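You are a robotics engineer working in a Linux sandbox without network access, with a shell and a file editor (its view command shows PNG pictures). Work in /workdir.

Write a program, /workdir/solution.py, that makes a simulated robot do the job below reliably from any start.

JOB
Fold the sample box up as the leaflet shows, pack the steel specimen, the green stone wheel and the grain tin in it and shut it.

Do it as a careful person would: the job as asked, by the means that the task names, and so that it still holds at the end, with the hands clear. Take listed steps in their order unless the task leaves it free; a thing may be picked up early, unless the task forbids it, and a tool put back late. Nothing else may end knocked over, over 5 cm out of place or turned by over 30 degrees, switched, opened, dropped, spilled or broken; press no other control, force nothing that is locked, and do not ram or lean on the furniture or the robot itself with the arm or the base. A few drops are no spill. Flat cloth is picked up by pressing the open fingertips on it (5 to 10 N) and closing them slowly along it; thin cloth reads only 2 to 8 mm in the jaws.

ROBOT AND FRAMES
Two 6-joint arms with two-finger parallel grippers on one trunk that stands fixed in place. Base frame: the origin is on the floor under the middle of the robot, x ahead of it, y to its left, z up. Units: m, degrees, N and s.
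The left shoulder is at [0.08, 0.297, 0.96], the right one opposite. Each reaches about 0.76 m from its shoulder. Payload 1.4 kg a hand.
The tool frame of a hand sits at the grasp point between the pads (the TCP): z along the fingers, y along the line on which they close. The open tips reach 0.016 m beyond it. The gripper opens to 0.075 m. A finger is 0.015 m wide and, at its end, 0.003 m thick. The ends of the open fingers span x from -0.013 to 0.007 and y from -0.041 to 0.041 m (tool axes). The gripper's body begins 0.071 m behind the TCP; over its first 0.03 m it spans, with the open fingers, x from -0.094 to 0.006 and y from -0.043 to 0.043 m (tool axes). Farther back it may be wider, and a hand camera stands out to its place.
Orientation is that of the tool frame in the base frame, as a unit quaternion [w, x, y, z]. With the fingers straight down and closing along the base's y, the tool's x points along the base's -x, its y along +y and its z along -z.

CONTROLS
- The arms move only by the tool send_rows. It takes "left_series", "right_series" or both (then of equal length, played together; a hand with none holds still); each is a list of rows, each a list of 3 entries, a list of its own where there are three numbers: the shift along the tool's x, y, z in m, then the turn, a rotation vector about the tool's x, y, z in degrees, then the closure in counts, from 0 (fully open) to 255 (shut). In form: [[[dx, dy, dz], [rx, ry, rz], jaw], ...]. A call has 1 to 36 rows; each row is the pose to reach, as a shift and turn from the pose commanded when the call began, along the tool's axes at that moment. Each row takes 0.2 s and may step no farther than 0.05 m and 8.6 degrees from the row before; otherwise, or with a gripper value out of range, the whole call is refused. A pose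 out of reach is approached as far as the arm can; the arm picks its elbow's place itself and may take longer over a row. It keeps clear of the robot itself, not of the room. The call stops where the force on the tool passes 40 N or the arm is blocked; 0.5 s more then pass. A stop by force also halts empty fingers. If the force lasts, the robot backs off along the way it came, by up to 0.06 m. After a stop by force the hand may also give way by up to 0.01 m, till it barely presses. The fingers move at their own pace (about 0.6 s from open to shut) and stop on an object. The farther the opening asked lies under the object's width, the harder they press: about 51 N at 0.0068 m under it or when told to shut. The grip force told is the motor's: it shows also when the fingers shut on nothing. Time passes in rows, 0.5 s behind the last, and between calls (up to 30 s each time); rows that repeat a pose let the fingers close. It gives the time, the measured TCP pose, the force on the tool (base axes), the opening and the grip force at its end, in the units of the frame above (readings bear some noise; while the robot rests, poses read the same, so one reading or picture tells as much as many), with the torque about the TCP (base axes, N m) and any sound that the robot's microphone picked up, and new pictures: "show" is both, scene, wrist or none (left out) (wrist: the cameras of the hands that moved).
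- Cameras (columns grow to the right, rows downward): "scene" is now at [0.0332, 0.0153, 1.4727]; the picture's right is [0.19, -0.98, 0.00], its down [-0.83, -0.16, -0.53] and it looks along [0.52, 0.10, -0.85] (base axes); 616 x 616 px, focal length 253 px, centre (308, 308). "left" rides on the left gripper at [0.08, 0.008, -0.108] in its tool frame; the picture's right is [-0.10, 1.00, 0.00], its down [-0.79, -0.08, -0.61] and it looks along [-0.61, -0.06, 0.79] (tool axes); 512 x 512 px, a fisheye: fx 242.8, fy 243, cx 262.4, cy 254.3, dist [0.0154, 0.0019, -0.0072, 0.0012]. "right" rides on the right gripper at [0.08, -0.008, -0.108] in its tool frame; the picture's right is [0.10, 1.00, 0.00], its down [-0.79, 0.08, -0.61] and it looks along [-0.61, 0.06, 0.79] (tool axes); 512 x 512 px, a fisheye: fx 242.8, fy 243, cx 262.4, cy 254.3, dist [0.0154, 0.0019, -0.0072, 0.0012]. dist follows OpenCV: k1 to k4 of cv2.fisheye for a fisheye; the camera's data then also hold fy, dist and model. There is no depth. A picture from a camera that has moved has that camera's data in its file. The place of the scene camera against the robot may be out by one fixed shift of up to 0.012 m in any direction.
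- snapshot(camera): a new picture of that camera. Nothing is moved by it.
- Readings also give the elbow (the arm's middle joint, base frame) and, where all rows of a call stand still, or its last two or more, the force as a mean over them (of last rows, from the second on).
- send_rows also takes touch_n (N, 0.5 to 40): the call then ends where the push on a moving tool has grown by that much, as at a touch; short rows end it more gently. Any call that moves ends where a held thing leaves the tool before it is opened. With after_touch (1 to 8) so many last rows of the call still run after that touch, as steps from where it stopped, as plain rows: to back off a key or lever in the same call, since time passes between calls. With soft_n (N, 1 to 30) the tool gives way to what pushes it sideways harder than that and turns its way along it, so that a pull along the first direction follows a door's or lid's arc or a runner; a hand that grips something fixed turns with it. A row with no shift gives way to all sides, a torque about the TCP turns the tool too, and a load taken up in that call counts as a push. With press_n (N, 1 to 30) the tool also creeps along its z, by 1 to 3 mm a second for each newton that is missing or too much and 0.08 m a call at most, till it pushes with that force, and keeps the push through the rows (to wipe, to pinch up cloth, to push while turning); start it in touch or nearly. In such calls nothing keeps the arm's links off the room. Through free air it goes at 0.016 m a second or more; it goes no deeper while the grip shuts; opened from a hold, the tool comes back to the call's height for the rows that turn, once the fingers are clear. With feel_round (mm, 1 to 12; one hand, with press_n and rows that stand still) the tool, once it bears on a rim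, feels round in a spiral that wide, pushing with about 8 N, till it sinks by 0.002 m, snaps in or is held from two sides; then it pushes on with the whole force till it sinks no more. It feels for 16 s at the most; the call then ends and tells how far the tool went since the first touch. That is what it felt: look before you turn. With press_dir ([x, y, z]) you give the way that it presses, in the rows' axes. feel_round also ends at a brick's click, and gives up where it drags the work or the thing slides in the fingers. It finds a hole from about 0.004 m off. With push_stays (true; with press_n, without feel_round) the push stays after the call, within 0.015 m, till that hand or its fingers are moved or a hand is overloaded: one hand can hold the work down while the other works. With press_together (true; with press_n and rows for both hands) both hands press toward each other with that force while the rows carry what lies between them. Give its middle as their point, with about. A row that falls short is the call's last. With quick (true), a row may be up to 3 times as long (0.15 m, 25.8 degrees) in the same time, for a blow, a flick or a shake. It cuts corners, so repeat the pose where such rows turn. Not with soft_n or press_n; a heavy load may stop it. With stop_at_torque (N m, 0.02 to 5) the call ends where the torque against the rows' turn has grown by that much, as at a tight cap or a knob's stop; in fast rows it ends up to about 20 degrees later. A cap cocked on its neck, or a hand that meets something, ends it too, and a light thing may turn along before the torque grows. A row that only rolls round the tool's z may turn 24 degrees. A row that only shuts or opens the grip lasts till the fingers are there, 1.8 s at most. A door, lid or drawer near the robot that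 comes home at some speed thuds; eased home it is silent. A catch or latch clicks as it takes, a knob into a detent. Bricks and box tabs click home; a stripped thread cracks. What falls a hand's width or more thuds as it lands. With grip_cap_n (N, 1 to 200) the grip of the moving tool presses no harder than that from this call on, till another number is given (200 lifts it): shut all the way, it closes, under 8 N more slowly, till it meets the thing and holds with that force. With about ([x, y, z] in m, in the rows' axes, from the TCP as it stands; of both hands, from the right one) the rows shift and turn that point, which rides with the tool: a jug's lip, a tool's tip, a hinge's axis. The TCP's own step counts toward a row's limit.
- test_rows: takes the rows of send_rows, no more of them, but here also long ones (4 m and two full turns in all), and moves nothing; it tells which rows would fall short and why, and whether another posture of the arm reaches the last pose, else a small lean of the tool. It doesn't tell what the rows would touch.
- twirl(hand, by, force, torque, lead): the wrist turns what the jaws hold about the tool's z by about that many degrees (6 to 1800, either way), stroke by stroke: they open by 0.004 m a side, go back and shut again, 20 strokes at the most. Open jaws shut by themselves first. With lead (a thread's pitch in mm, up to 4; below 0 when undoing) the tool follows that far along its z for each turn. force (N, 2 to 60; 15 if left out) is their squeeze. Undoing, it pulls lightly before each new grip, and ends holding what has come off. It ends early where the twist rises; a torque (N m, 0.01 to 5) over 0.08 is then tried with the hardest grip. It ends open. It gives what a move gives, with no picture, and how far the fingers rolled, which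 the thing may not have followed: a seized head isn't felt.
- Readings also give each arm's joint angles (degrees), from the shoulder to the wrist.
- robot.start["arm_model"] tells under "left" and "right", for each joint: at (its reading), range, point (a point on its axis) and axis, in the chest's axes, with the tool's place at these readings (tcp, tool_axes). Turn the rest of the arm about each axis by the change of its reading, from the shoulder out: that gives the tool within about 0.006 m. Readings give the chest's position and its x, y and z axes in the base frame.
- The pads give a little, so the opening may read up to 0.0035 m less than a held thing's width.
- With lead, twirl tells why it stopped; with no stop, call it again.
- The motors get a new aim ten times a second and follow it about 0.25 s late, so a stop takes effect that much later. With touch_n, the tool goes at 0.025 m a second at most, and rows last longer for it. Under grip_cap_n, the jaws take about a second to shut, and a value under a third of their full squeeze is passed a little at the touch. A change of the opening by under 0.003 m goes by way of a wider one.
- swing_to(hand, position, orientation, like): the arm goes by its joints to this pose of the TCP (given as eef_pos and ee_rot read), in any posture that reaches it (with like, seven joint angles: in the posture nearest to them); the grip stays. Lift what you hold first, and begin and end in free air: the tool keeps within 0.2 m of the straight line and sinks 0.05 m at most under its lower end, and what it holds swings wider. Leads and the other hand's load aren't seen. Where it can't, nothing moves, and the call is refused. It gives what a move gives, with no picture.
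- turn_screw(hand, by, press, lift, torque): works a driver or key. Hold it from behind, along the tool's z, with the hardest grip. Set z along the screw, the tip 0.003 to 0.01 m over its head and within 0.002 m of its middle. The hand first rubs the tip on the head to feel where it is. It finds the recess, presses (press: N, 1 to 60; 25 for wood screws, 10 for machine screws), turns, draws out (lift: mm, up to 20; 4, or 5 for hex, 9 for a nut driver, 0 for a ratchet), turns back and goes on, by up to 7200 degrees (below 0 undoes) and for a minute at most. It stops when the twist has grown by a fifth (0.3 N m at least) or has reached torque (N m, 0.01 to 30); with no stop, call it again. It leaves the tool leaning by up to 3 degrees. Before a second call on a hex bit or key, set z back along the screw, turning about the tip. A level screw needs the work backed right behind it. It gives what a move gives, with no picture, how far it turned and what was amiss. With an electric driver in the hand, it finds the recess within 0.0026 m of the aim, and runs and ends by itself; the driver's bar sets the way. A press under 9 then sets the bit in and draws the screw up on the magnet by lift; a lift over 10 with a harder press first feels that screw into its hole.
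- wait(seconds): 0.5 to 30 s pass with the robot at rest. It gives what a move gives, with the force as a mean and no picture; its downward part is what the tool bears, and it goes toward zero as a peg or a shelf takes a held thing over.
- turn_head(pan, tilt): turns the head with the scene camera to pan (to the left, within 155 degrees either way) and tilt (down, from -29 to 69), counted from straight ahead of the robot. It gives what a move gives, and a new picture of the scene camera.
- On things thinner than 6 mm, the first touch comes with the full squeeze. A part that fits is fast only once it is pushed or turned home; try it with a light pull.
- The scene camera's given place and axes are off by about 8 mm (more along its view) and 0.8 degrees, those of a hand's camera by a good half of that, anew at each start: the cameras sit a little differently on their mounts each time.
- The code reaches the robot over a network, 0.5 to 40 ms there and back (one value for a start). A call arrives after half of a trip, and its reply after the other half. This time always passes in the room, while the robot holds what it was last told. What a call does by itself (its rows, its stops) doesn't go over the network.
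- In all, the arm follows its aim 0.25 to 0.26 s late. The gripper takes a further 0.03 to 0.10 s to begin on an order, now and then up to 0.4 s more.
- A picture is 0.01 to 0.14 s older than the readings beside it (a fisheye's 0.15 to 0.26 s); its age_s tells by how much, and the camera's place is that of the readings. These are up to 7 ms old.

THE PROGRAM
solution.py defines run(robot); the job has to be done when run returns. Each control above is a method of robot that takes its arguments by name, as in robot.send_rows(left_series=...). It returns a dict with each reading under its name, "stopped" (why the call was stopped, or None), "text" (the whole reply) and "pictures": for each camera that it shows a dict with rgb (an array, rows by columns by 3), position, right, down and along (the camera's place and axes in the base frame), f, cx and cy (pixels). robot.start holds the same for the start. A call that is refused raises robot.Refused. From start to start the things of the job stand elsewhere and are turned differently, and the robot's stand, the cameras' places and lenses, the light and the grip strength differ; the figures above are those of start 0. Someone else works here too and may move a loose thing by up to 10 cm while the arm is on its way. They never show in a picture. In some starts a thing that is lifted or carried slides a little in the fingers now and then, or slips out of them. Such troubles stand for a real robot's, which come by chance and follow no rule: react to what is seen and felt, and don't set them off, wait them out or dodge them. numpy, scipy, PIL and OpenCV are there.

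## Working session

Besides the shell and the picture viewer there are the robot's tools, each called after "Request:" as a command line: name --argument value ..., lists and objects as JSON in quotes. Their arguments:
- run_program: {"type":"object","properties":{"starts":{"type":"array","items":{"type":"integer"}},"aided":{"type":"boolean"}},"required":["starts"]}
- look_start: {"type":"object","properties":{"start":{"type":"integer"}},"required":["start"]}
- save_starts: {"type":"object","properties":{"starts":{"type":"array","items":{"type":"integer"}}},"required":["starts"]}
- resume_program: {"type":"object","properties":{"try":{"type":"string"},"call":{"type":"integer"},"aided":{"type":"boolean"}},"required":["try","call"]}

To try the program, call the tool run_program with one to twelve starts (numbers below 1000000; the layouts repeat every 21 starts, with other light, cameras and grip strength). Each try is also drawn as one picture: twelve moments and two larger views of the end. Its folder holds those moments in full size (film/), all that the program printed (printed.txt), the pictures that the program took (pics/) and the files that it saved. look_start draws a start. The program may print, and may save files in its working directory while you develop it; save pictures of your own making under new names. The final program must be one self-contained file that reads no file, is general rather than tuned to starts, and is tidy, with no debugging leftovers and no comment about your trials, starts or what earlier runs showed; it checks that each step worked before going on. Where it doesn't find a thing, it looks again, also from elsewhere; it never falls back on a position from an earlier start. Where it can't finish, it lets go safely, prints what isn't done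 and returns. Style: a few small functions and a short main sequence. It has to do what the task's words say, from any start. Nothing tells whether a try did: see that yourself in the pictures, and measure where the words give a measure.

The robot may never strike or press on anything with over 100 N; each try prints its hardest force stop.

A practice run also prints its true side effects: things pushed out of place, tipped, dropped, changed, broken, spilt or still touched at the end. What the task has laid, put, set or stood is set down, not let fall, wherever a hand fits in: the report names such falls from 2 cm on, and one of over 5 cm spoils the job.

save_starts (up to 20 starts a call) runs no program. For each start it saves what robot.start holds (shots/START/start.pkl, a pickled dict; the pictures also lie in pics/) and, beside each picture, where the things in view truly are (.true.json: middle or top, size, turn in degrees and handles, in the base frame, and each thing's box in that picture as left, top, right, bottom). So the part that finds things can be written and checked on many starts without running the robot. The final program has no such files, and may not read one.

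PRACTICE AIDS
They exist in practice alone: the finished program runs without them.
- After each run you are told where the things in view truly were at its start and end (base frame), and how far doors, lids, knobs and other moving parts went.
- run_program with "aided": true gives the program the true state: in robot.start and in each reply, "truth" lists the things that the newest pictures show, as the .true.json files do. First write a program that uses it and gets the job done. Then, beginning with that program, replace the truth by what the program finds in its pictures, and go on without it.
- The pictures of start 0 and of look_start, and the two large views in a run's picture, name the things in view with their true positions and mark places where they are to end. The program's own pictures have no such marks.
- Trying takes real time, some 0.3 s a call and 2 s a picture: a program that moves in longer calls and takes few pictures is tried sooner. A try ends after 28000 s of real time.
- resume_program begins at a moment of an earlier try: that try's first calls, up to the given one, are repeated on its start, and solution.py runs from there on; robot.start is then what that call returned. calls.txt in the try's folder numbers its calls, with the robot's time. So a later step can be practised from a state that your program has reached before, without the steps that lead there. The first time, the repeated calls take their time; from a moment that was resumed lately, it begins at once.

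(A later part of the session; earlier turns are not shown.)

View /workdir/runs/082_start51/film.png

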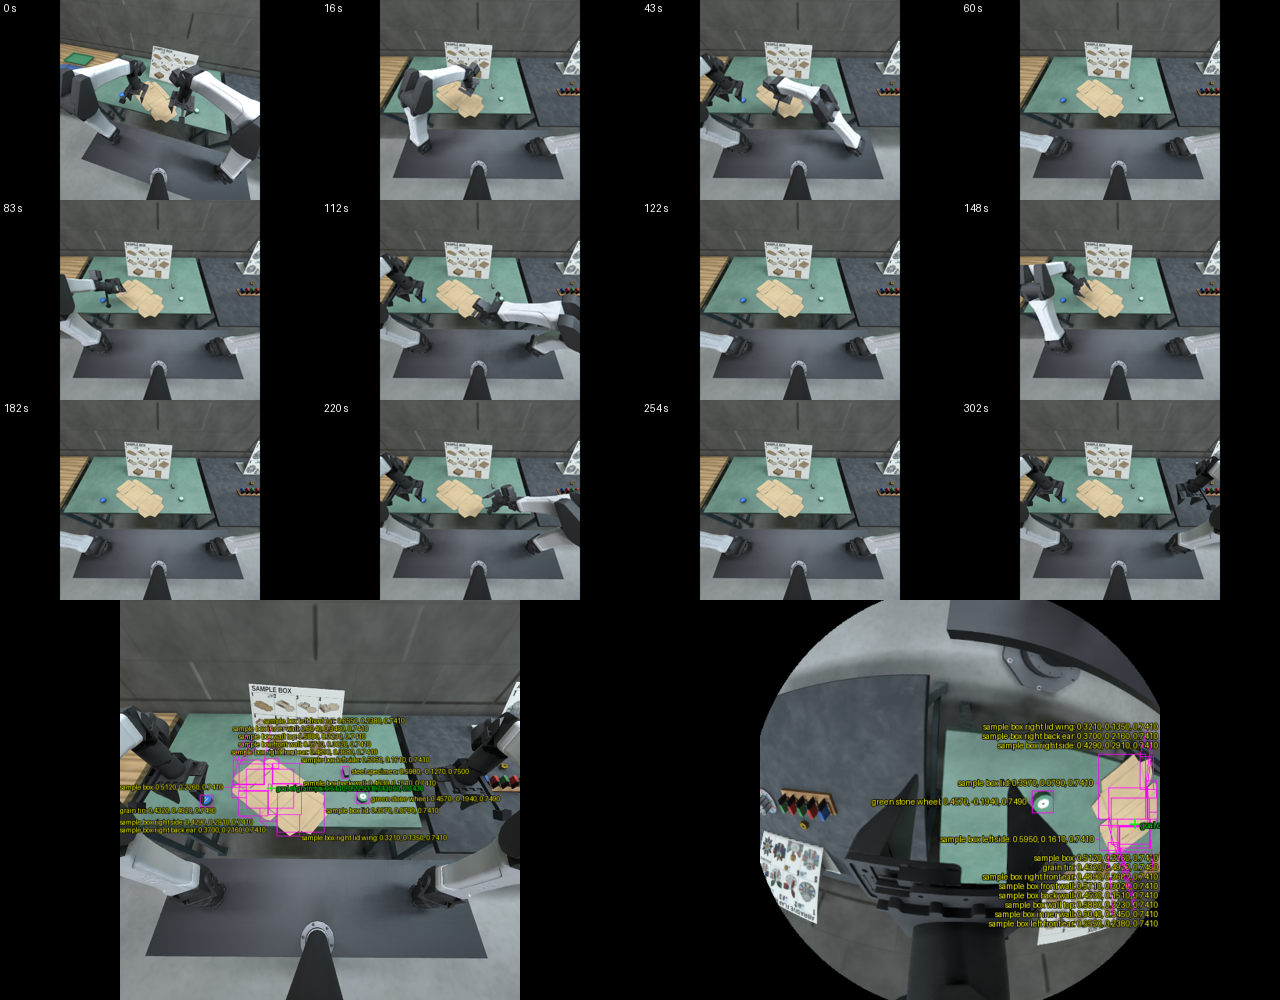

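```bash
cd /workdir; ls w w/src; cat w/fin.py; grep -n "^def \|^class " solution.py; grep -n "could not be measured" solution.py w/src/* w/main_final.py
```

```text
w:
S.py
a.png
all.png
cal_10.pkl
cal_18.pkl
cam.py
chk.py
cs.py
e1.py
e10.py
e11.py
e12.py
e13.py
e14.py
e15.py
e2.py
e3.py
e4.py
e5.py
e6.py
e7.py
e8.py
e9.py
ed.py
fin.py
g.sh
h.sh
kin.py
leaf.png
lib0.py
lib1.py
main_final.py
mk.sh
mock.py
mock2.py
mont.py
o.sh
opt.py
opt2.py
opt3.py
p2.py
p3.py
p4.py
pl.py
plan.py
q1.py
q2.py
r1.py
rect.pkl
rv.py
src
st1.py
st2.py
st3.py
sum.sh
t.sh
t1.py
tab.py
tidy.py
truth.py
v1.py
v2.py
v3.py
v4.py
v5.py
v6.py
v7.py
v8.py
v9.py
x

w/src:
a_geo.py
b_rig.py
c_see.py
c_zfind.py
c_ztrack.py
d_job.py
y_main.py
z_dev.py
import re
src=''.join(open('/workdir/w/src/'+f).read() for f in 'a_geo.py b_rig.py c_see.py c_zfind.py c_ztrack.py d_job.py'.split())
out=[l for l in src.split('\n') if not re.match(r'\s*(log\(|self\.note\(|self\.said_good\(|self\.debug\(|if rivals: log|if stop or short: log|for hand in OTHER: self\.note)',l)]
s='\n'.join(out).rstrip('\n')+'\n'+open('/workdir/w/main_final.py').read()
s=s.replace('''            except Trouble as trouble:
                if attempt == 4''','''            except Trouble:
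                if attempt == 4''')
exec(open('/workdir/w/tidy.py').read())
open('/workdir/solution.py','w').write(s)
28:class Trouble(Exception):
34:def shift(x=0.0, y=0.0, z=0.0):
41:def spin(axis, degrees):
50:def twist(move, turn):
56:def turn_of(T):
60:def apply(T, points):
64:def place(T, point=(0, 0, 0)):
68:def between(A, B, s):
74:def on_table(x, y, yaw):
78:def yaw_of(T):
82:def planar(T):
86:def finger(x, y, z, lean=0.0, toward=90.0, camera=180.0):
93:def pinch(u, v, slant, side):
102:def mirrored(half):
106:def handed(outline, sign):
110:def ear(length):
141:def panel(name, folds):
148:def all_panels(folds):
152:def corners(folds):
168:def joints(hand, T):
186:def links(hand, q):
194:def bent(hand, T, errors):
199:def within_limits(hand, T):
210:def pushing(hand, T, force, tip=(0, 0, TIP)):
217:def balls(hand, T, opening=0.01):
233:def to_body(points):
237:def slack(hand, T, room, opening=0.01, other=None, solid=True):
256:class Rig:
389:class View:
427:def outline_points(spacing=0.005):
438:def first_hit(frames, points):
454:def rim_points(folds, outside=0.0):
458:def visible_edges(view, frames, hands):
481:def edge_profiles(view, pixels, normal, on_card, steps):
493:def fit(view, scene, mean, covariance, hands):
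528:def apex(view, guess):
537:def mount_error(view, tool):
552:def ramp(value, low, high):
556:def grid(middle, reach, step):
561:def colours(view, around):
581:def search(score, guesses, step):
592:def find_box(view, folds, around, reach, yaw=0, turn=180):
605:def contour(name):
616:def find_good(view, name, around, reach):
642:def find_leaflet(view, maps):
655:def table_limits(view, maps):
664:class Room:
688:class Tracker:
801:def tipped(angle):
811:class Job(Tracker):
1587:def steps(job):
1605:def run(robot):
solution.py:898:            raise Trouble("the blank could not be measured")
w/src/d_job.py:136:            raise Trouble("the blank could not be measured")
```

```bash
cd /workdir; sed -n 385,925p solution.py
```

```text
# ---------------------------------------------------------------- pictures

class View:
    """A picture, with the pose of its camera (x right, y down, z along the view)."""

    def __init__(self, shot):
        self.shot, self.pose = shot, np.eye(4)
        self.pose[:3] = np.c_[shot["right"], shot["down"], shot["along"], shot["position"]]
        self.rgb = cv2.GaussianBlur(shot["rgb"].astype(np.float32), (0, 0), 0.7)
        r, g, b = np.moveaxis(self.rgb, -1, 0) + 4
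        mat = (g > 1.1 * r) & (g > 60)
        if mat.mean() > 0.02:       # the green table top gives the white balance
            r, b = r * float(0.78 / np.median(r[mat] / g[mat])), b * float(0.87 / np.median(b[mat] / g[mat]))
        self.card = np.clip(np.minimum(((r - b) / (r + b) - 0.06) / 0.08, (r / g - 0.95) / 0.08), 0, 1)
        self.card *= np.clip((r - 40) / 20, 0, 1)
        self.clear = (1 - self.card) * np.clip((g - 45) / 20, 0, 1)
        self.shade = np.log(r)

    def project(self, points):
        """Pixels of points that are given in the camera's frame."""
        s = self.shot
        radius = np.hypot(points[..., 0], points[..., 1]) + 1e-9
        angle = np.arctan2(radius, points[..., 2])
        if s.get("model") == "fisheye":
            spread = angle * np.polyval([*s["dist"][::-1], 1], np.minimum(angle, 1.4) ** 2)
        else:
            spread = np.tan(np.minimum(angle, 1.4))
        return points[..., :2] * (spread / radius)[..., None] * (s["f"], s.get("fy", s["f"])) + (s["cx"], s["cy"])

    def sample(self, image, pixels):
        return cv2.remap(image, pixels.astype(np.float32), None, cv2.INTER_LINEAR)

    def at(self, image, points):
        """An image's values at points of the room; zero outside the picture."""
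        if points.ndim == 2:
            return np.concatenate([self.at(image, points[None, i:i + 30000])[0] for i in range(0, len(points), 30000)])
        pixels = self.project(apply(inv(self.pose), points))
        return self.sample(image, pixels.reshape(-1, points.shape[-2], 2)).reshape(points.shape[:-1])


def outline_points(spacing=0.005):
    """Points along the outline of every panel: its number, place, outward normal, and whether on a hinge."""
    found = []
    for number, name in enumerate(PANELS):
        ring = np.array([(u, v, 0) for u, v in SHEET[name][3]]) / 1000
        for a, b in zip(ring, np.roll(ring, -1, 0)):
            count = int(norm(b - a) / spacing + 0.3)
            found += [(number, a + (b - a) * (i + 0.5) / count, np.cross(b - a, Z) / norm(b - a)) for i in range(count)]
    return [np.array(column) for column in zip(*found)]


def first_hit(frames, points):
    """For rays from the origin through points: at what multiple of the point they first meet a panel."""
    nearest = np.full(len(points), np.inf)
    for name, F in zip(PANELS, frames):
        along = place(F) @ F[:3, 2] / (points @ F[:3, 2] + 1e-12)
        local = (points * along[:, None] - place(F)) @ F[:3, :2] * 1000
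        ring = np.array(SHEET[name][3], float)
        sides, to_point = np.roll(ring, -1, 0) - ring, local[:, None] - ring
        inside = (sides[:, 0] * to_point[..., 1] >= sides[:, 1] * to_point[..., 0]).all(1)
        nearest = np.where(inside & (along > 0), np.minimum(nearest, along), nearest)
    return nearest


RIM_PANEL, RIM_POINT, RIM_NORMAL = outline_points()


def rim_points(folds, outside=0.0):
    return apply(all_panels(folds)[RIM_PANEL], (RIM_POINT + outside * RIM_NORMAL)[:, None])[:, 0]


def visible_edges(view, frames, hands):
    """The outline points that can be seen, for panel frames and the hands' balls in the camera's
    frame: their panels, places on these, pixels, normals in the picture, and which lie against card."""
    F = frames[RIM_PANEL]
    middle, out, face = (F[:, :3, :3] @ RIM_POINT[..., None])[..., 0] + place(F), \
        (F[:, :3, :3] @ RIM_NORMAL[..., None])[..., 0], F[:, :3, 2]
    across = np.cross(np.cross(out, face), middle)
    across *= np.sign((across * out).sum(1))[:, None] / norm(across, axis=1)[:, None]
    lip = np.sign((across * face).sum(1))[:, None] * CARD / 2
    points, reach = middle + lip * face, norm(middle, axis=1)
    pixels = view.project(points)
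    tangent = view.project(points + 1e-4 * np.cross(out, face)) - pixels
    normal = tangent[:, ::-1] * (1, -1) / (norm(tangent, axis=1)[:, None] + 1e-12)
    normal *= np.sign((normal * (view.project(points + 1e-4 * across) - pixels)).sum(1))[:, None]
    beyond = np.minimum(*(first_hit(frames, points + across * (k * reach[:, None])) for k in (0.006, 0.02)))
    centres, radii = hands
    ahead = np.clip(points @ centres.T / reach[:, None] ** 2, 0, 1)
    seen = (norm(ahead[..., None] * points[:, None] - centres, axis=-1) > radii).all(1)
    seen &= (first_hit(frames, middle) > 1 - 0.004 / reach) & (beyond > 1 + 0.008 / reach)
    seen &= (points[:, 2] > 0.42 * reach) & (abs(pixels - len(view.rgb) / 2) < len(view.rgb) / 2 - 6).all(1)
    return RIM_PANEL[seen], (RIM_POINT + lip * Z)[seen], pixels[seen], normal[seen], np.isfinite(beyond[seen])


def edge_profiles(view, pixels, normal, on_card, steps):
    """How much the picture looks like the expected edge, at steps along the normals."""
    line = pixels[:, None] + steps[:, None] * normal[:, None]
    def at(image, *offsets):
        return np.mean([view.sample(image, line + offset * normal[:, None]) for offset in offsets], 0)
    inner = at(view.card, -1, -2.5)
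    outer = inner * (1 - at(view.card, 1, 2)) * np.clip(2 * at(view.clear, 2.5, 4.5), 0, 1)
    step = np.clip((abs(at(view.shade, 1) - at(view.shade, -1)) - 0.03) / 0.12, 0, 1)
    profiles = np.where(on_card[:, None], 0.6 * step * inner * at(view.card, 3, 5), outer)
    return profiles ** 2


def fit(view, scene, mean, covariance, hands):
    """Adjusts parameters so that the model's edges meet the picture's. scene(parameters) gives the
    panels' frames in the camera's frame. Returns them, their covariance, and how many of each
    panel's edge points were found and missed."""
    rng, state, prior = np.random.default_rng(0), mean.copy(), inv(covariance)
    for reach, starts in ((48, 40), (14, 8), (6, 1), (4, 1)):
        frames = scene(state)
        panels, points, pixels, normal, on_card = visible_edges(view, frames, hands)
        if len(points) < 12:
            return mean, covariance, np.zeros((2, len(PANELS)))
        nudged = scene(state + 1e-5 * np.eye(len(state)))[:, panels]
        moved = view.project((nudged[..., :3, :3] @ points[..., None])[..., 0] + place(nudged))
        J = ((moved - pixels) * normal).sum(-1).T / 1e-5
        steps = np.arange(-reach, reach + 0.1, 1.0 if reach > 10 else 0.5)
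        profiles = edge_profiles(view, pixels, normal, on_card, steps)
        guesses = rng.multivariate_normal(0 * mean, covariance * (reach / 48) ** 2, starts)
        guesses[0] = 0
        for width in np.geomspace(reach / 3, 1.2, 8):
            near = profiles * np.exp(-0.5 * ((steps - (guesses @ J.T)[..., None]) / width) ** 2)
            mass = near.sum(-1) * (steps[1] - steps[0])
            weight = mass / (mass + 0.4) / (3 + width) ** 2
            target = near @ steps / (near.sum(-1) + 1e-9)
            information = prior + J.T * weight[:, None] @ J
            guesses = np.linalg.solve(information, ((weight * target) @ J + prior @ (mean - state))[..., None])[..., 0]
        off = state + guesses - mean
        best = np.argmax((mass / (mass + 0.4)).sum(1) - ((off @ prior) * off).sum(1))
        state = state + guesses[best]
    inner, outer = (pixels + (J @ guesses[best] + offset)[:, None] * normal for offset in (-3, 3))
    found = mass[best] > 0.2
    missed = view.sample(view.clear, inner[None])[0] > 0.5
    missed |= ~on_card & (view.sample(view.card, outer[None])[0] > 0.5)
    counts = [np.bincount(panels, which, len(PANELS)) for which in (found, missed & ~found)]
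    return state, inv(information[best]), counts


def apex(view, guess):
    """Pixel of the dark fingertip near a guess."""
    patch = cv2.resize(cv2.getRectSubPix(view.rgb.max(-1), (61, 61), tuple(map(float, guess))), None, fx=4, fy=4)
    dark = (patch <= np.percentile(patch, (3, 55)).mean()).astype(np.uint8)
    _, labels, stats, _ = cv2.connectedComponentsWithStats(cv2.morphologyEx(dark, cv2.MORPH_OPEN, np.ones((7, 7))))
    rows, columns = np.nonzero(labels == 1 + np.argmax(np.r_[stats[1:, 4], 0]))
    return guess + (np.array([columns[rows < rows[0] + 8].mean(), rows[0]]) - 121.5) / 4 if len(rows) else guess + 99


def mount_error(view, tool):
    """How far a hand camera sits off its given place, told by the open fingertips; None if unclear."""
    tips = apply(inv(view.pose) @ tool, [(0.005, -0.04, TIP), (0.005, 0.04, TIP)])
    seen = np.array([apex(view, guess) for guess in view.project(tips)])
    found = least_squares(lambda error: (view.project(tips - error / 1000) - seen).ravel(), np.zeros(3))
    return found.x / 1000 if abs(found.fun).max() < 1.2 and norm(found.x) < 20 else None


# ---------------------------------------------------------------- finding things

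STEEL, WHEEL, TIN = "steel specimen", "green stone wheel", "grain tin"
SIZES = {STEEL: (0.055, 0.02, 0.02), WHEEL: (0.05, 0.05, 0.018), TIN: (0.048, 0.048, 0.019)}
MIDDLE = np.array([0.42, 0.0])        # of the stretch of table that the arms can reach


def ramp(value, low, high):
    return np.clip((value - low) / (high - low), 0, 1)


def grid(middle, reach, step):
    axes = [m + np.arange(-(r // s), r // s + 1) * s for m, r, s in zip(middle, reach, step)]
    return np.stack(np.meshgrid(*axes, indexing="ij"), -1)


def colours(view, around):
    """How much each pixel looks like the table, card and so on, judged against the table round a place."""
    image = np.log(view.rgb + 6)
    spots = grid((*around, TABLE), (0.2, 0.3, 0), (0.01, 0.01, 1)).reshape(-1, 3)
    samples = np.stack([view.at(channel, spots) for channel in np.moveaxis(image, -1, 0)], -1)
    green = samples[(samples[:, 1] > samples[:, 0] + 0.08) & (samples[:, 1] > 3.9)]
    red, light, blue = np.moveaxis(image - (np.median(green, 0) if len(green) else 0), -1, 0)
    red, blue, lit = red - light, blue - light, ramp(light, -1.1, -0.8)
    contrast = abs(light - median_filter(light[::2, ::2], 11).repeat(2, 0).repeat(2, 1)[:len(light), :len(light)])
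    maps = {"table": lit * ramp(np.hypot(red, blue), 0.17, 0.1) * ramp(light, 0.45, 0.3),
            "card": lit * ramp(red - blue, 0.35, 0.5) * ramp(red, 0.15, 0.3),
            "blue": ramp(blue, 0.2, 0.35) * ramp(blue - red, 0.05, 0.25),
            "green": ramp(red + blue, -0.08, -0.2) * ramp(red, 0, -0.06)}
    maps["ground"] = np.maximum(maps["table"], maps["card"])
    bare = maps["table"] * ramp(contrast, 0.25, 0.12)
    maps["dull"] = 1 - np.max([bare, maps["card"], maps["blue"], maps["green"]], 0)
    maps["grey"], maps["pale"] = maps["dull"] * lit, maps["dull"] * ramp(light, -0.2, 0.05)
    return maps


def search(score, guesses, step):
    """The pose on the table that scores best, starting from a grid of (x, y, yaw), and its score."""
    rng, guesses = np.random.default_rng(0), guesses.reshape(-1, 3)
    for spread in np.geomspace(1, 0.05, 6):
        parts = np.array_split(guesses, len(guesses) // 2000 + 1)
        scores = np.concatenate([score(on_table(*part.T)) for part in parts])
        best = guesses[np.argsort(-scores)[:40]]
        guesses = np.r_[best, np.repeat(best, 15, 0) + rng.normal(0, spread / 2, (15 * len(best), 3)) * step]
    return on_table(*best[0]), scores.max()


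def find_box(view, folds, around, reach, yaw=0, turn=180):
    """Pose at which the box covers card and no bare table."""
    maps = colours(view, around)
    evidence, step = maps["card"] - maps["table"], (0.016, 0.016, 8)
    inside, outside = rim_points(folds, -0.004)[::3], rim_points(folds, 0.008)[::3]
    eye = place(inv(on_table(*around, yaw)) @ view.pose)
    free = np.isinf(first_hit(shift(*-eye) @ all_panels(folds), outside - eye))
    points = np.r_[inside[free], inside[~free][::3], outside[free]]
    signs = np.where(np.arange(len(points)) < len(points) - free.sum(), 1, -1)
    return search(lambda poses: (view.at(evidence, apply(poses, points)) * signs).mean(-1),
                  grid((*around, yaw), (*reach, turn), step), step)


def contour(name):
    """Points round the foot of one of the goods, and their outward normals."""
    length, width, _ = SIZES[name]
    if name != STEEL:
        normals = place(spin("z", np.arange(0, 360, 30)), X)
        return normals * width / 2, normals
    half = [((x, width / 2, 0), Y) for x in (-0.021, -0.007, 0.007, 0.021)]
    half += [((length / 2, y, 0), X) for y in (-0.005, 0, 0.005)]
    return np.swapaxes(np.r_[half, np.negative(half)], 0, 1)


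def find_good(view, name, around, reach):
    """Likeliest pose of one of the goods, and how well it fits there."""
    maps, (points, normals), height = colours(view, around), contour(name), SIZES[name][2]

    def share(key, poses, *sets):
        return view.at(maps[key], apply(poses, np.concatenate(sets, -2))).mean(-1)

    def score(poses):
        hidden = (place(inv(poses), place(view.pose)) @ normals.T < 0)[..., None]
        silhouette, top = points + hidden * height * Z, points + height * Z
        beside = share("ground", poses, silhouette + 0.002 * normals, silhouette + 0.007 * normals)
        if name == STEEL:
            return (beside * share("dull", poses, silhouette - 0.0015 * normals)
                    * share("grey", poses, top - 0.005 * normals))
        if name == TIN:
            return beside * share("blue", poses, top - 0.002 * normals, top - 0.007 * normals)
        return (share("pale", poses, top - 0.012 * normals, top - 0.016 * normals)
                * share("green", poses, top - 0.003 * normals, top - 0.007 * normals))

    step = (0.006, 0.006, 20)
    guesses = grid((*around, 0), (*reach, 80 * (name == STEEL)), step).reshape(-1, 3)
    middle = np.c_[guesses[:, :2], np.full(len(guesses), TABLE + height)]
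    likely = view.at(cv2.blur(maps[{STEEL: "grey", WHEEL: "pale", TIN: "blue"}[name]], (5, 5)), middle) > 0.2
    return search(score, guesses[likely], step) if likely.any() else (None, 0)


def find_leaflet(view, maps):
    """Frame at the middle of the leaflet's foot, with x toward its back."""
    def edges(inset):
        foot = [(0, y, inset) for y in np.linspace(-0.19, 0.19, 15)]
        flanks = [(0, s * (0.21 - inset), z) for s in (-1, 1) for z in np.arange(0.01, 0.1, 0.02)]
        return apply(spin("y", 22), foot + flanks)

    step = (0.012, 0.02, 6)
    return search(lambda poses: view.at(maps["pale"], apply(poses, np.r_[edges(0.004), edges(0.012)])).mean(-1)
                  * view.at(maps["ground"], apply(poses, np.r_[edges(-0.004), edges(-0.012)])).mean(-1),
                  grid((0.65, 0, 0), (0.25, 0.4, 30), step), step)


def table_limits(view, maps):
    """x of the table's near edge, as far as it shows, and y of its two ends."""
    spots = grid((0.35, 0, TABLE), (0.25, 0.8, 0), (0.005, 0.005, 1))[:, :, 0]
    rows = view.at(maps["ground"], spots)[:, abs(spots[0, :, 1]) < 0.4].mean(1) > 0.5
    columns = view.at(maps["table"], spots)[rows].mean(0) > 0.25
    columns = cv2.morphologyEx(columns.astype(np.uint8), cv2.MORPH_OPEN, np.ones((25, 1))).ravel() > 0
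    return spots[np.argmax(rows), 0, 0], spots[0, columns, 1].min(initial=0), spots[0, columns, 1].max(initial=0)


class Room:
    """The table's limits, the leaflet, and the goods that lie about."""

    def __init__(self, view):
        maps = colours(view, MIDDLE)
        self.edge, self.right, self.left = table_limits(view, maps)
        self.leaflet, _ = find_leaflet(view, maps)
        self.goods = {}

    def to_leaflet(self, points):
        x, y, z = np.moveaxis(apply(inv(self.leaflet), points), -1, 0)
        return np.max([0.33 * z - 0.94 * x, abs(y) - 0.215, z - 0.27], 0)

    def to_things(self, points, but=None):
        gaps = [np.maximum(norm((points - place(pose))[..., :2], axis=-1) - 0.028, points[..., 2] - TABLE - 0.012)
                for name, pose in self.goods.items() if name != but]
        return np.min([self.to_leaflet(points), *gaps], 0)

    def to_brink(self, points):
        return np.min([points[..., 0] - self.edge, points[..., 1] - self.right, self.left - points[..., 1]], 0)


# ---------------------------------------------------------------- keeping track

class Tracker:
    """Keeps the box's pose and folds, and the errors of the arms, up to date from the hand cameras."""

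    def __init__(self, rig):
        self.rig, self.box, self.folds = rig, None, dict.fromkeys(CREASES, 0.0)
        self.scene_error = np.eye(4)
        self.errors = np.zeros((2, 6))
        self.mounts = {hand: [] for hand in OTHER}
        self.doubt = np.diag(np.r_[[2.5] * 12, 0.02, 0.02, 1e-4, 1e-3, 1e-3, 0.04] ** 2)

    def loosen(self, slide, yaw, lift=0.0, tilt=0.0):
        """Allows for the box having moved by about so much."""
        spread = np.r_[slide, slide, lift, np.radians([tilt, tilt, yaw])]
        self.doubt[12:, 12:] += np.diag(spread ** 2)

    def lies_at(self, box, slide=0.005, yaw=2):
        """Notes that the box lies on the table at about this pose."""
        self.box = shift(z=TABLE) @ planar(box)
        self.doubt[14:17] = self.doubt[:, 14:17] = 0
        self.loosen(slide, yaw, 0.0007, 0.2)

    def view(self, camera):
        """A new picture, its camera's pose corrected for the errors that are known."""
        rig, view = self.rig, View(self.rig.picture(camera))
        if camera == "scene":
            view.pose = self.scene_error @ view.pose
            return view
        error = mount_error(view, rig.reading(camera)) if rig.read(camera, "width") > SPAN - 0.001 else None
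        if error is not None:
            self.mounts[camera].append(error)
        error = np.median(self.mounts[camera] or [np.zeros(3)], 0)
        view.pose = rig.pose(camera) @ inv(rig.reading(camera)) @ view.pose @ shift(*error)
        return view

    def look(self, hand, loose=None, moved=False, rivals=()):
        """Takes a picture with a hand and tells whether the model fits it. Loose tells by about how many
        degrees creases may be off, and rivals are quite other folds that the box may have.
        A box that may have been moved is searched for if it does not fit."""
        view = self.view(hand)
        if self.adjust(hand, view, loose or {}, rivals):
            return True
        if moved:
            box, found = find_box(view, self.folds, place(self.box)[:2], (0.12, 0.12), yaw_of(self.box), 32)
            if found > 0.25:
                self.lies_at(box, 0.008, 2)
                return self.adjust(hand, view, loose or {}, rivals)
        return False

    def adjust(self, hand, view, loose, rivals):
        rig, arm = self.rig, list(OTHER).index(hand)
        mount, q = inv(rig.pose(hand)) @ view.pose, joints(hand, rig.reading(hand))[0]

        def camera(p):
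            return links(hand, q + p[..., 6 * arm:6 * arm + 6] + p[..., 18:24])[-1] @ mount

        def scene(p):
            box = self.box @ twist(p[..., 12:15], p[..., 15:18])
            return (inv(camera(p)) @ box)[..., None, :, :] @ all_panels(dict(zip(CREASES, p[..., 24:].T)))

        means = [np.r_[self.errors.ravel(), np.zeros(12), [{**self.folds, **rival}[name] for name in CREASES]]
                 for rival in ({}, *rivals)]
        spread = [0.3] * 6 + [loose.get(name, 2.0 if self.folds[name] else 0.2) for name in CREASES]
        own, other = (balls(h, rig.pose(h), rig.read(h, "width")) for h in (hand, OTHER[hand]))
        hands = (apply(inv(view.pose), np.r_[own[0][:12], own[0][15:25], other[0]]),
                 np.r_[own[1][:12], own[1][15:25], other[1]])
        fits = [fit(view, scene, mean, block_diag(self.doubt, np.diag(spread) ** 2), hands) for mean in means]
        p, covariance, (found, missed) = max(fits, key=lambda result: (result[2][0] - 2 * result[2][1]).sum())
        if found.sum() < 25 or found.sum() < 2.5 * missed.sum():
            return False
        self.errors, self.doubt = p[:12].reshape(2, 6), covariance[:18, :18]
        rig.errors = dict(zip(OTHER, self.errors))
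        rig.errors[hand] = rig.errors[hand] + p[18:24]
        self.box = self.box @ twist(p[12:15], p[15:18])
        self.folds = {name: angle if self.folds[name] or name in loose else 0.0
                      for name, angle in zip(CREASES, p[24:])}
        return True


# ---------------------------------------------------------------- where to work

PARKED = {FRONT: finger(0.30, -0.40, 0.95, camera=180), BACK: finger(0.30, 0.40, 0.95, camera=180)}
ASIDE = {FRONT: finger(0.13, -0.60, 0.97, camera=105), BACK: finger(0.13, 0.60, 0.97, camera=255)}
ENOUGH = 22                          # slack (mm or degrees) beyond which more is of no use
EDGE = -0.171                        # the free edge of the flat inner wall
WALL = -0.0682                       # middle of the finished front wall
LIFT = 0.07                          # the goods are looked at and carried at this height
SLOTS = {STEEL: (0, 0.038), WHEEL: (-0.033, -0.012), TIN: (0.033, -0.012)}
TRAY = {"front wall": 89.5, "wall top": 86, "inner wall": 94, "far side": 89, "near side": 89,
        "far front ear": 90, "near front ear": 90}
# How the back hand folds each panel: its pinch, the angle at which the jaws shut, and how far it bends the crease
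PINCHES = {
    "far side": (pinch(0.022, 0.03, 26, -1), 56, 155),
    "near side": (pinch(-0.022, 0.03, -26, 1), 56, 155),
    "near back ear": (pinch(0.004, 0.039, 85, -1), 10, 152),
    "far back ear": (pinch(-0.003, 0.04, -85, -1), 10, 152),
    "near front ear": (pinch(0.002, 0.036, -96, 1), 10, 143),
    "far front ear": (pinch(-0.002, 0.037, 90, 1), 30, 143),
    "far wing": (pinch(0.022, 0.018, 30, -1), 56, 155),
    "near wing": (pinch(-0.022, 0.018, -30, 1), 56, 155),
    "flap": (pinch(-0.025, 0.022, 10, -1), 56, 114),
}
EARS = [name for name in PINCHES if name.endswith(" ear")]
KEPT = 0.565                         # a crease springs back to this share of its bend
CORNER = (0.007, -SPAN / 2, TIP)     # of the front hand's trailing finger
# The back hand on the lid: angles of the back wall and the lid, how far out, and its lean
RISE = [(25, 5, 0.064, 68), (45, 6, 0.054, 66), (68, 6, 0.06, 62), (90, 6, 0.066, 56)]
FALL = [(91, 30, 0.1, 48), (90, 50, 0.105, 42), (88, 66, 0.105, 36)]
HOME = (90, 90, 0.115, 30)
STEADY = finger(0, -0.061, 0.053, 58)
OVERLOOK = finger(0, WALL - 0.03, 0.1, 20)
TUCK = [finger(0, y, z, 68) for y, z in ((-0.11, 0.09), (-0.05, 0.08), (-0.06, 0.055))]


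def tipped(angle):
    """The tray tipped forward on the foot of its front wall."""
    return shift(y=-0.073) @ spin("x", angle) @ shift(y=0.073)


HUNG = (shift(y=0.29) @ spin("x", -10) @ shift(y=-0.29), shift(z=0.04) @ spin("x", -13),
        {"back wall": 4, "lid": 4, "front wall": 10, "wall top": 5, "inner wall": 17})
TIPPED = (tipped(14), tipped(14), {"back wall": -5.5, "lid": -3})


class Job(Tracker):
    def __init__(self, rig):
        super().__init__(rig)
        self.room = None
        self.handle = None        # pose of the front hand in the box frame while it holds the box
        self.weight = 0           # newtons with which it then presses down
        self.hold = None          # pose of the back hand while it presses on the base
        self.latched = False      # whether the double front wall is finished
        self.load = None          # the hand that holds one of the goods, and its pose where it took that

    def survey(self):
        """A picture of the whole table, with the arms out of the way."""
        if self.room:
            for hand in OTHER:
                self.fly(hand, PARKED[hand])
        self.rig.travel(ASIDE, rest=1)
        return self.view("scene")

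    def over_box(self, hand, T):
        """How many millimetres a hand, and a thing in it, keep from the box."""
        centres, radii = balls(hand, T, SPAN)
        rim = cKDTree(apply(self.box, rim_points(self.folds)))
        gaps = rim.query(np.concatenate([centres, place(T)[..., None, :]], -2))[0]
        return 1000 * (gaps - np.r_[radii, 0.028]).min(-1)

    def fly(self, hand, goal, jaw=None):
        """Takes a hand to a goal, by a detour if the box or anything else is in the way."""
        rig = self.rig
        if np.allclose(rig.aim(hand), goal, atol=0.02) and jaw is None:
            return
        back, up = (g.ravel() for g in np.meshgrid((0, 0.04, 0.08), (0, 0.03, 0.06, 0.09, 0.12)))
        way = np.array([rig.aim(hand), *rig.arch(hand, goal, 9)])
        rise = np.minimum(up[:, None], np.maximum(TABLE + 0.22 - way[:, 2, 3], 0))
        ways = shift(-back[:, None] * np.sin(np.linspace(0, np.pi, len(way))), 0, rise) @ way
        ways = within_limits(hand, ways.reshape(-1, 4, 4)).reshape(ways.shape)
        centres, radii = balls(hand, ways, SPAN)
        gaps = np.minimum(1000 * np.minimum(self.room.to_things(centres), to_body(centres)) - 1000 * radii, 30).min(-1)
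        free = np.minimum(gaps, self.over_box(hand, ways))
        best = np.argmax(np.minimum(free, 20).sum(-1) - 60 * (up + back))
        rig.go(hand, *ways[best], goal, jaw=jaw, step=0.045, turn=8.4, rest=1)

    def size_up(self):
        """Finds the blank, the room and the goods, and learns the errors of the arms and the scene camera."""
        self.rig.turn_head(0, 60)
        for _ in range(2):
            view = self.survey()
            self.box, _ = find_box(view, self.folds, MIDDLE, (0.22, 0.36))
            if abs(yaw_of(self.box)) < 90:
                break
            self.rig.mirror()
        self.room = Room(view)
        for hand in OTHER:
            self.calibrate(hand)
        view = self.survey()
        seen, _ = find_box(view, self.folds, place(self.box)[:2], (0.05, 0.05), yaw_of(self.box), 8)
        self.scene_error = shift(*(place(self.box) - place(seen))[:2])
        view.pose = self.scene_error @ view.pose
        self.room = Room(view)
        for name in SIZES:
            pose, found = find_good(view, name, MIDDLE, (0.3, 0.65))
            if found > 0.3:
                self.room.goods[name] = pose

    def lookouts(self, hand, count):
        """Unlike poses from which a hand's camera sees much of the flat blank."""
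        rng, n = np.random.default_rng(0), 2500
        middle = place(self.box, (0, 0.06, 0))
        poses = finger(*rng.uniform((0.25, middle[1] - 0.3, 0.82, 0, 0, 0),
                                    (0.5, middle[1] + 0.3, 0.9, 50, 360, 360), (n, 6)).T)
        rim = apply(inv(poses @ shift(0.08, 0, -0.108) @ spin("y", -25)), apply(self.box, corners({})))
        good = ((rim[..., 2] > 0.7 * norm(rim, axis=-1)) & (norm(rim, axis=-1) < 0.4)).mean(-1)
        good[slack(hand, poses, self.room, SPAN, PARKED[OTHER[hand]]) < 25] = 0
        poses = poses[np.argsort(-good)[:120]]
        q = joints(hand, poses)[0] * (1, 1, 1, 1, 1, 0.5)
        chosen = [0]
        while len(chosen) < count:
            chosen.append(np.argmax(norm(q[:, None] - q[chosen], axis=-1).min(1)))
        return poses[sorted(chosen, key=lambda i: q[i, 5])]

    def calibrate(self, hand):
        """Learns the errors of an arm's joints from views of the blank."""
        fits = 0
        for pose in self.lookouts(hand, 5):
            self.rig.travel({hand: pose}, {hand: SPAN}, rest=1)
            fits += self.look(hand, moved=True)
        self.rig.travel({hand: PARKED[hand]})
        if fits < 2:
            raise Trouble("the blank could not be measured")

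    def station(self, poses, near=None, effort=0):
        """A pose for the box on the table from which the hands can take pairs of poses
        (front hand, back hand; box frame), and not far from where it is."""
        near = self.box if near is None else near
        x, y, yaw = (g.ravel() for g in np.meshgrid(
            np.arange(0.26, 0.5, 0.015), np.arange(-0.28, 0.22, 0.03), np.arange(-35, 50, 7.0)))
        boxes = on_table(*(np.r_[g, now] for g, now in ((x, near[0, 3]), (y, near[1, 3]), (yaw, yaw_of(near)))))
        rim = apply(boxes, rim_points(self.folds)[::6])
        score = 1000 * np.min([self.room.to_things(rim).min(-1), self.room.left - rim[..., 1].max(-1) + 0.03,
                               2 * self.room.to_brink(apply(boxes, [(0, 0.04, 0), (0, -0.08, 0)])).min(-1) - 0.06], 0)
        for front, back, *rest in poses:
            solid = not rest or rest[0]
            live = score > 0
            A = None if front is None else boxes[live] @ front
            for hand, T, other in ((FRONT, A, None), (BACK, None if back is None else boxes[live] @ back, A)):
                if T is not None:
                    score[live] = np.minimum(score[live], slack(hand, T, self.room, other=other if solid else None,
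                                                                solid=solid))
        cost = 40 * norm(place(boxes) - place(near), axis=-1) + 0.1 * abs(yaw_of(boxes) - yaw_of(near))
        cost[:-1] += effort
        best = np.argmax(np.minimum(score, ENOUGH) - cost)
        if score[best] <= 0:
            raise Trouble("no room to work on the box")
        return boxes[best]

    # ------------------------------------------------------------ moving the goods
```

```bash
cd /workdir; python3 -c "
from PIL import Image
import glob
fs=['005_scene','008_left','010_left','013_left','015_left','018_left','022_right','024_right','027_right','030_right','032_right','036_scene']
W=400
im=Image.new('RGB',(W*4,W*3))
for i,f in enumerate(fs):
    im.paste(Image.open('runs/082_start51/pics/'+f+'.png').resize((W,W)),((i%4)*W,(i//4)*W))
im.save('/tmp/m51.png')
"; cat w/mock2.py | head -60; cat w/mock.py | head -60; cat runs/082_start51/pics/008_left.json; sed -n 1585,1617p solution.py
```

```text
"""offline dry run: perfect arms"""
import sys,pickle,runpy,os,numpy as np
sys.path.insert(0,'/workdir/w')
from truth import truth
os.chdir('/tmp'); S=runpy.run_path('/workdir/solution.py'); globals().update({k:S[k] for k in 'twist Rotation slack Room norm place inv turn_of joints'.split()})
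class Mock:
    real=False
    class Refused(Exception): pass
    def __init__(s,n):
        s.start=pickle.load(open(f'/workdir/shots/{n}/start.pkl','rb')); s.start['truth']=list(truth(n).values())
        q=lambda h:s.start[h+'_ee_rot']
        s.T={h:twist(s.start[h+'_eef_pos'],Rotation.from_quat(q(h)[1:]+q(h)[:1]).as_rotvec()) for h in ('left','right')}; s.w={h:0.075 for h in s.T}; s.t=0; s.n=0
    def reply(s):
        r=dict(s.start); r['t']=s.t; s.n+=1; r['heard']='click, click'
        for h in s.T:
            q=Rotation.from_matrix(s.T[h][:3,:3]).as_quat(); r[h+'_eef_pos']=list(s.T[h][:3,3]); r[h+'_ee_rot']=[q[3],*q[:3]]; r[h+'_width']=max(s.w[h],s.least)
        return r
    def send_rows(s,left_series=None,right_series=None,**k):
        R={h:x for h,x in (('left',left_series),('right',right_series)) if x}; T0=dict(s.T); P={h:[] for h in s.T}
        n=len(next(iter(R.values()))); assert n<=36
        for i in range(n):
            for h in R:
                p,rv,j=R[h][i]; T=T0[h]@twist(p,np.radians(rv)); D=inv(s.T[h])@T; assert norm(place(D))<=0.05 and np.degrees(norm(turn_of(D)))<=8.6
                s.T[h]=T; s.w[h]=0.075*(1-j/255)
            for h in P: P[h].append(s.T[h])
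        s.t+=0.2*n+0.5
        for h in R:
            T=np.array(P[h]); m=slack(h,T,None,s.w[h],solid=False); o=slack(h,T,None,s.w[h],other=np.array(P['left' if h=='right' else 'right']),solid=False)
            if m.min()<6: S['log']('  MOCK call',s.n+1,h,'slack',m.min().round(),'row',m.argmin(),'of',n,joints(h,T[m.argmin()])[0].round(),place(T[m.argmin()]))
            elif o.min()<6: S['log']('  MOCK call',s.n+1,h,'other',o.min().round(),'row',o.argmin(),'of',n)
        return s.reply()
    def wait(s,seconds): s.t+=seconds; return s.reply()
    def turn_head(s,pan,tilt): return s.reply()
    def snapshot(s,camera): return s.reply()
m=Mock(int(sys.argv[1])); G=S['run'].__globals__; TR=G['TRUTH']; np.set_printoptions(precision=2)
def fg(view,name,around,reach):
    j=JOB[0]; t=TR.get(name,dict(centre=[0.55,-0.25,0.75],yaw=30)); g=j.rig.glass
    return (PARK.get(name) if name in PARK else g@G['on_table'](*t['centre'][:2],t['yaw'])@g),0.9
NAME=[];JOB=[];PARK={}; init=G['Job'].__init__
def ini(s,rig): init(s,rig); JOB.append(s)
G['Job'].__init__=ini; G['find_good']=fg
sd=G['Job'].set_down
def sdn(s,hand,tool):
    r=sd(s,hand,tool); Mock.least=0.008; PARK[NAME[0]]=G['on_table'](*place(tool,(0,0,0.016))[:2],0); return True
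G['Job'].set_down=sdn
pu=G['Job'].pick_up
def pun(s,*a):
    NAME[:]=a[:1]; Mock.least=0.02; r=pu(s,*a); return r
G['Job'].pick_up=pun; Mock.least=0.008
S['run'](m)
for l in open('/tmp/out.txt'):
    if len(sys.argv)>2 or ' t=' not in l: print(l.rstrip()[:200])
print('mock time',round(m.t),'calls',m.n)
"""offline dry run: perfect arms, reach and clearance checks"""
import sys,pickle,runpy,os,builtins
sys.path.insert(0,'/workdir/w')
from lib0 import *
from truth import truth
from plan import score
print=builtins.print
def balls(h,T,w=0.075):
    q=ikq(h,T); F=[]; A=pose([0.06,SH[h],0.96])
    for off,ax,a in zip(([0,0,0],[0.02,0,0],[0,0,0.264],[0.245,0,0.06],[0.074,0,0],[0,0,0]),([0,0,1],[0,1,0],[0,1,0],[0,1,0],[0,0,1],[1,0,0]),q-[0,0,np.pi/2,0,0,0]):
        A=A@pose(off,Rot.from_rotvec(np.array(ax)*a).as_matrix()); F.append(A)
    S=[]
    def add(A,p,r): S.append(np.r_[(A@[*p,1])[:3],r])
    for s in np.linspace(0.1,0.264,5): add(F[1],[0,0,s],0.045)
    for s in np.linspace(0.03,0.245,8): add(F[2],[s,0,0.06],0.036)
    for y in (-0.02,0.02): add(F[3],[0,y,0],0.036)
    add(F[3],[0.03,0,0.05],0.03)
    for z in (0.045,0.075): add(F[3],[0.074,0,z],0.036)
    for z in (-0.185,-0.155,-0.125): add(T,[-0.044,0,z],0.033)
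    for x in (-0.078,-0.044,-0.01):
        for y in (-0.028,0,0.028): add(T,[x,y,-0.086],0.021)
    for s in (-1,1):
        add(T,[0,s*(w/2+0.002),0.01],0.006); add(T,[-0.005,s*(w/2+0.004),-0.008],0.011); add(T,[-0.01,s*(w/2+0.007),-0.03],0.015)
        add(T,[-0.008,s*(w/2+0.01),-0.058],0.016); add(T,[-0.04,s*(w/2+0.006),-0.055],0.018)
    for s in (0.3,0.55,0.8): add(T,np.array([-0.02,0,-0.16])*(1-s)+s*np.array([0.088,0,-0.118]),0.009)
    add(T,[0.088,0,-0.118],0.022)
    return np.array(S)
def clearance(TL,TR,wl=0.075,wr=0.075):
    a,b=balls('left',TL,wl),balls('right',TR,wr)
    d=np.linalg.norm(a[:,None,:3]-b[None,:,:3],axis=2)-a[:,None,3]-b[None,:,3]
    i,j=np.unravel_index(d.argmin(),d.shape); return d.min(),i,j
class Mock:
    class Refused(Exception): pass
    def __init__(s,n):
        s.start=pickle.load(open(f'/workdir/shots/{n}/start.pkl','rb')); s.start['truth']=list(truth(n).values())
        s.start['truth']+=[{'name':"sample box "+n,'now':0} for n in PAN]
        for t in s.start['truth']:
            if 'now' in t: t['now']=8
        s.T={h:pose(s.start[h+'_eef_pos'],rot_of(s.start[h+'_ee_rot'])) for h in HANDS}; s.w={h:0.075 for h in HANDS}; s.t=0; s.n=0
    def reply(s):
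        r=dict(s.start); r['t']=s.t; s.n+=1
        for h in HANDS:
            q=Rot.from_matrix(s.T[h][:3,:3]).as_quat(); r[h+'_eef_pos']=list(s.T[h][:3,3]); r[h+'_ee_rot']=[q[3],*q[:3]]; r[h+'_width']=s.w[h]
        return r
    def send_rows(s,left_series=None,right_series=None,**k):
        S={h:x for h,x in (('left',left_series),('right',right_series)) if x}; T0=dict(s.T); worst={h:(999,) for h in S}; cl=(9,)
        n=len(next(iter(S.values()))); assert n<=36
        for i in range(n):
            for h in S:
                p,rv,j=S[h][i]; T=T0[h]@pose(p,Rot.from_rotvec(rv,degrees=True).as_matrix()); d,a=gap(T,s.T[h]); assert d<=0.05 and a<=8.6 or k.get('quick'),(d,a)
                s.T[h]=T; s.w[h]=0.075*(1-j/255); m=score(h,T[None],why=True,skip=('table',)); m=(round(m[0]),(m[1],ik(h,T)[1]))
                if m[0]<worst[h][0]: worst[h]=(m[0],i,m[1])
            c=clearance(s.T['left'],s.T['right'],s.w['left'],s.w['right'])
            if c[0]<cl[0]: cl=(*c,i)
        s.t+=0.2*n+0.5
        for h in S:
            if worst[h][0]<8: print('call',s.n+1,h,'margin',worst[h])
        if cl[0]<0.015: print('call',s.n+1,'clearance',np.round(cl,3))
        return s.reply()
    def test_rows(s,**k): return {'text':''}
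{"position": [0.4889, 0.1691, 1.0231], "right": [0.7667, -0.5932, 0.2454], "down": [-0.634, -0.6393, 0.4351], "along": [-0.1012, -0.4891, -0.8663], "f": 242.8, "cx": 262.4, "cy": 254.3, "fy": 243.0, "dist": [0.0154, 0.0019, -0.0072, 0.0012], "model": "fisheye", "age_s": 0.219}# ---------------------------------------------------------------- the job

def steps(job):
    """The steps in the leaflet's order: what each is called, and how it is done."""
    def repeatable(step, *args):
        return lambda: job.persist(step, *args)

    folds = [(f"fold the {name}", repeatable(job.fold, name)) for name in PINCHES]
    return [("find the blank", repeatable(job.size_up)),
            ("take hold of the blank", repeatable(job.keep_hold)),
            *folds[:6],
            ("raise the front wall", repeatable(job.raise_front)),
            ("roll the inner wall over", job.roll_over),
            ("seat its tabs", job.seat),
            *folds[6:],
            ("raise the back wall", repeatable(job.raise_back)),
            *((f"pack the {name}", repeatable(job.pack, name)) for name in SIZES),
            ("shut the lid", repeatable(job.shut))]


def run(robot):
    job = Job(Rig(robot))
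    to_do = steps(job)
    try:
        while to_do:
            to_do[0][1]()
            to_do.pop(0)
    except (Trouble, robot.Refused) as trouble:
        print(f"Stopped: {trouble}. Not done:", "; ".join(name for name, _ in to_do))
    try:
        job.let_go()
    except (Trouble, robot.Refused) as trouble:
        print(f"The hands could not be parked: {trouble}")
```

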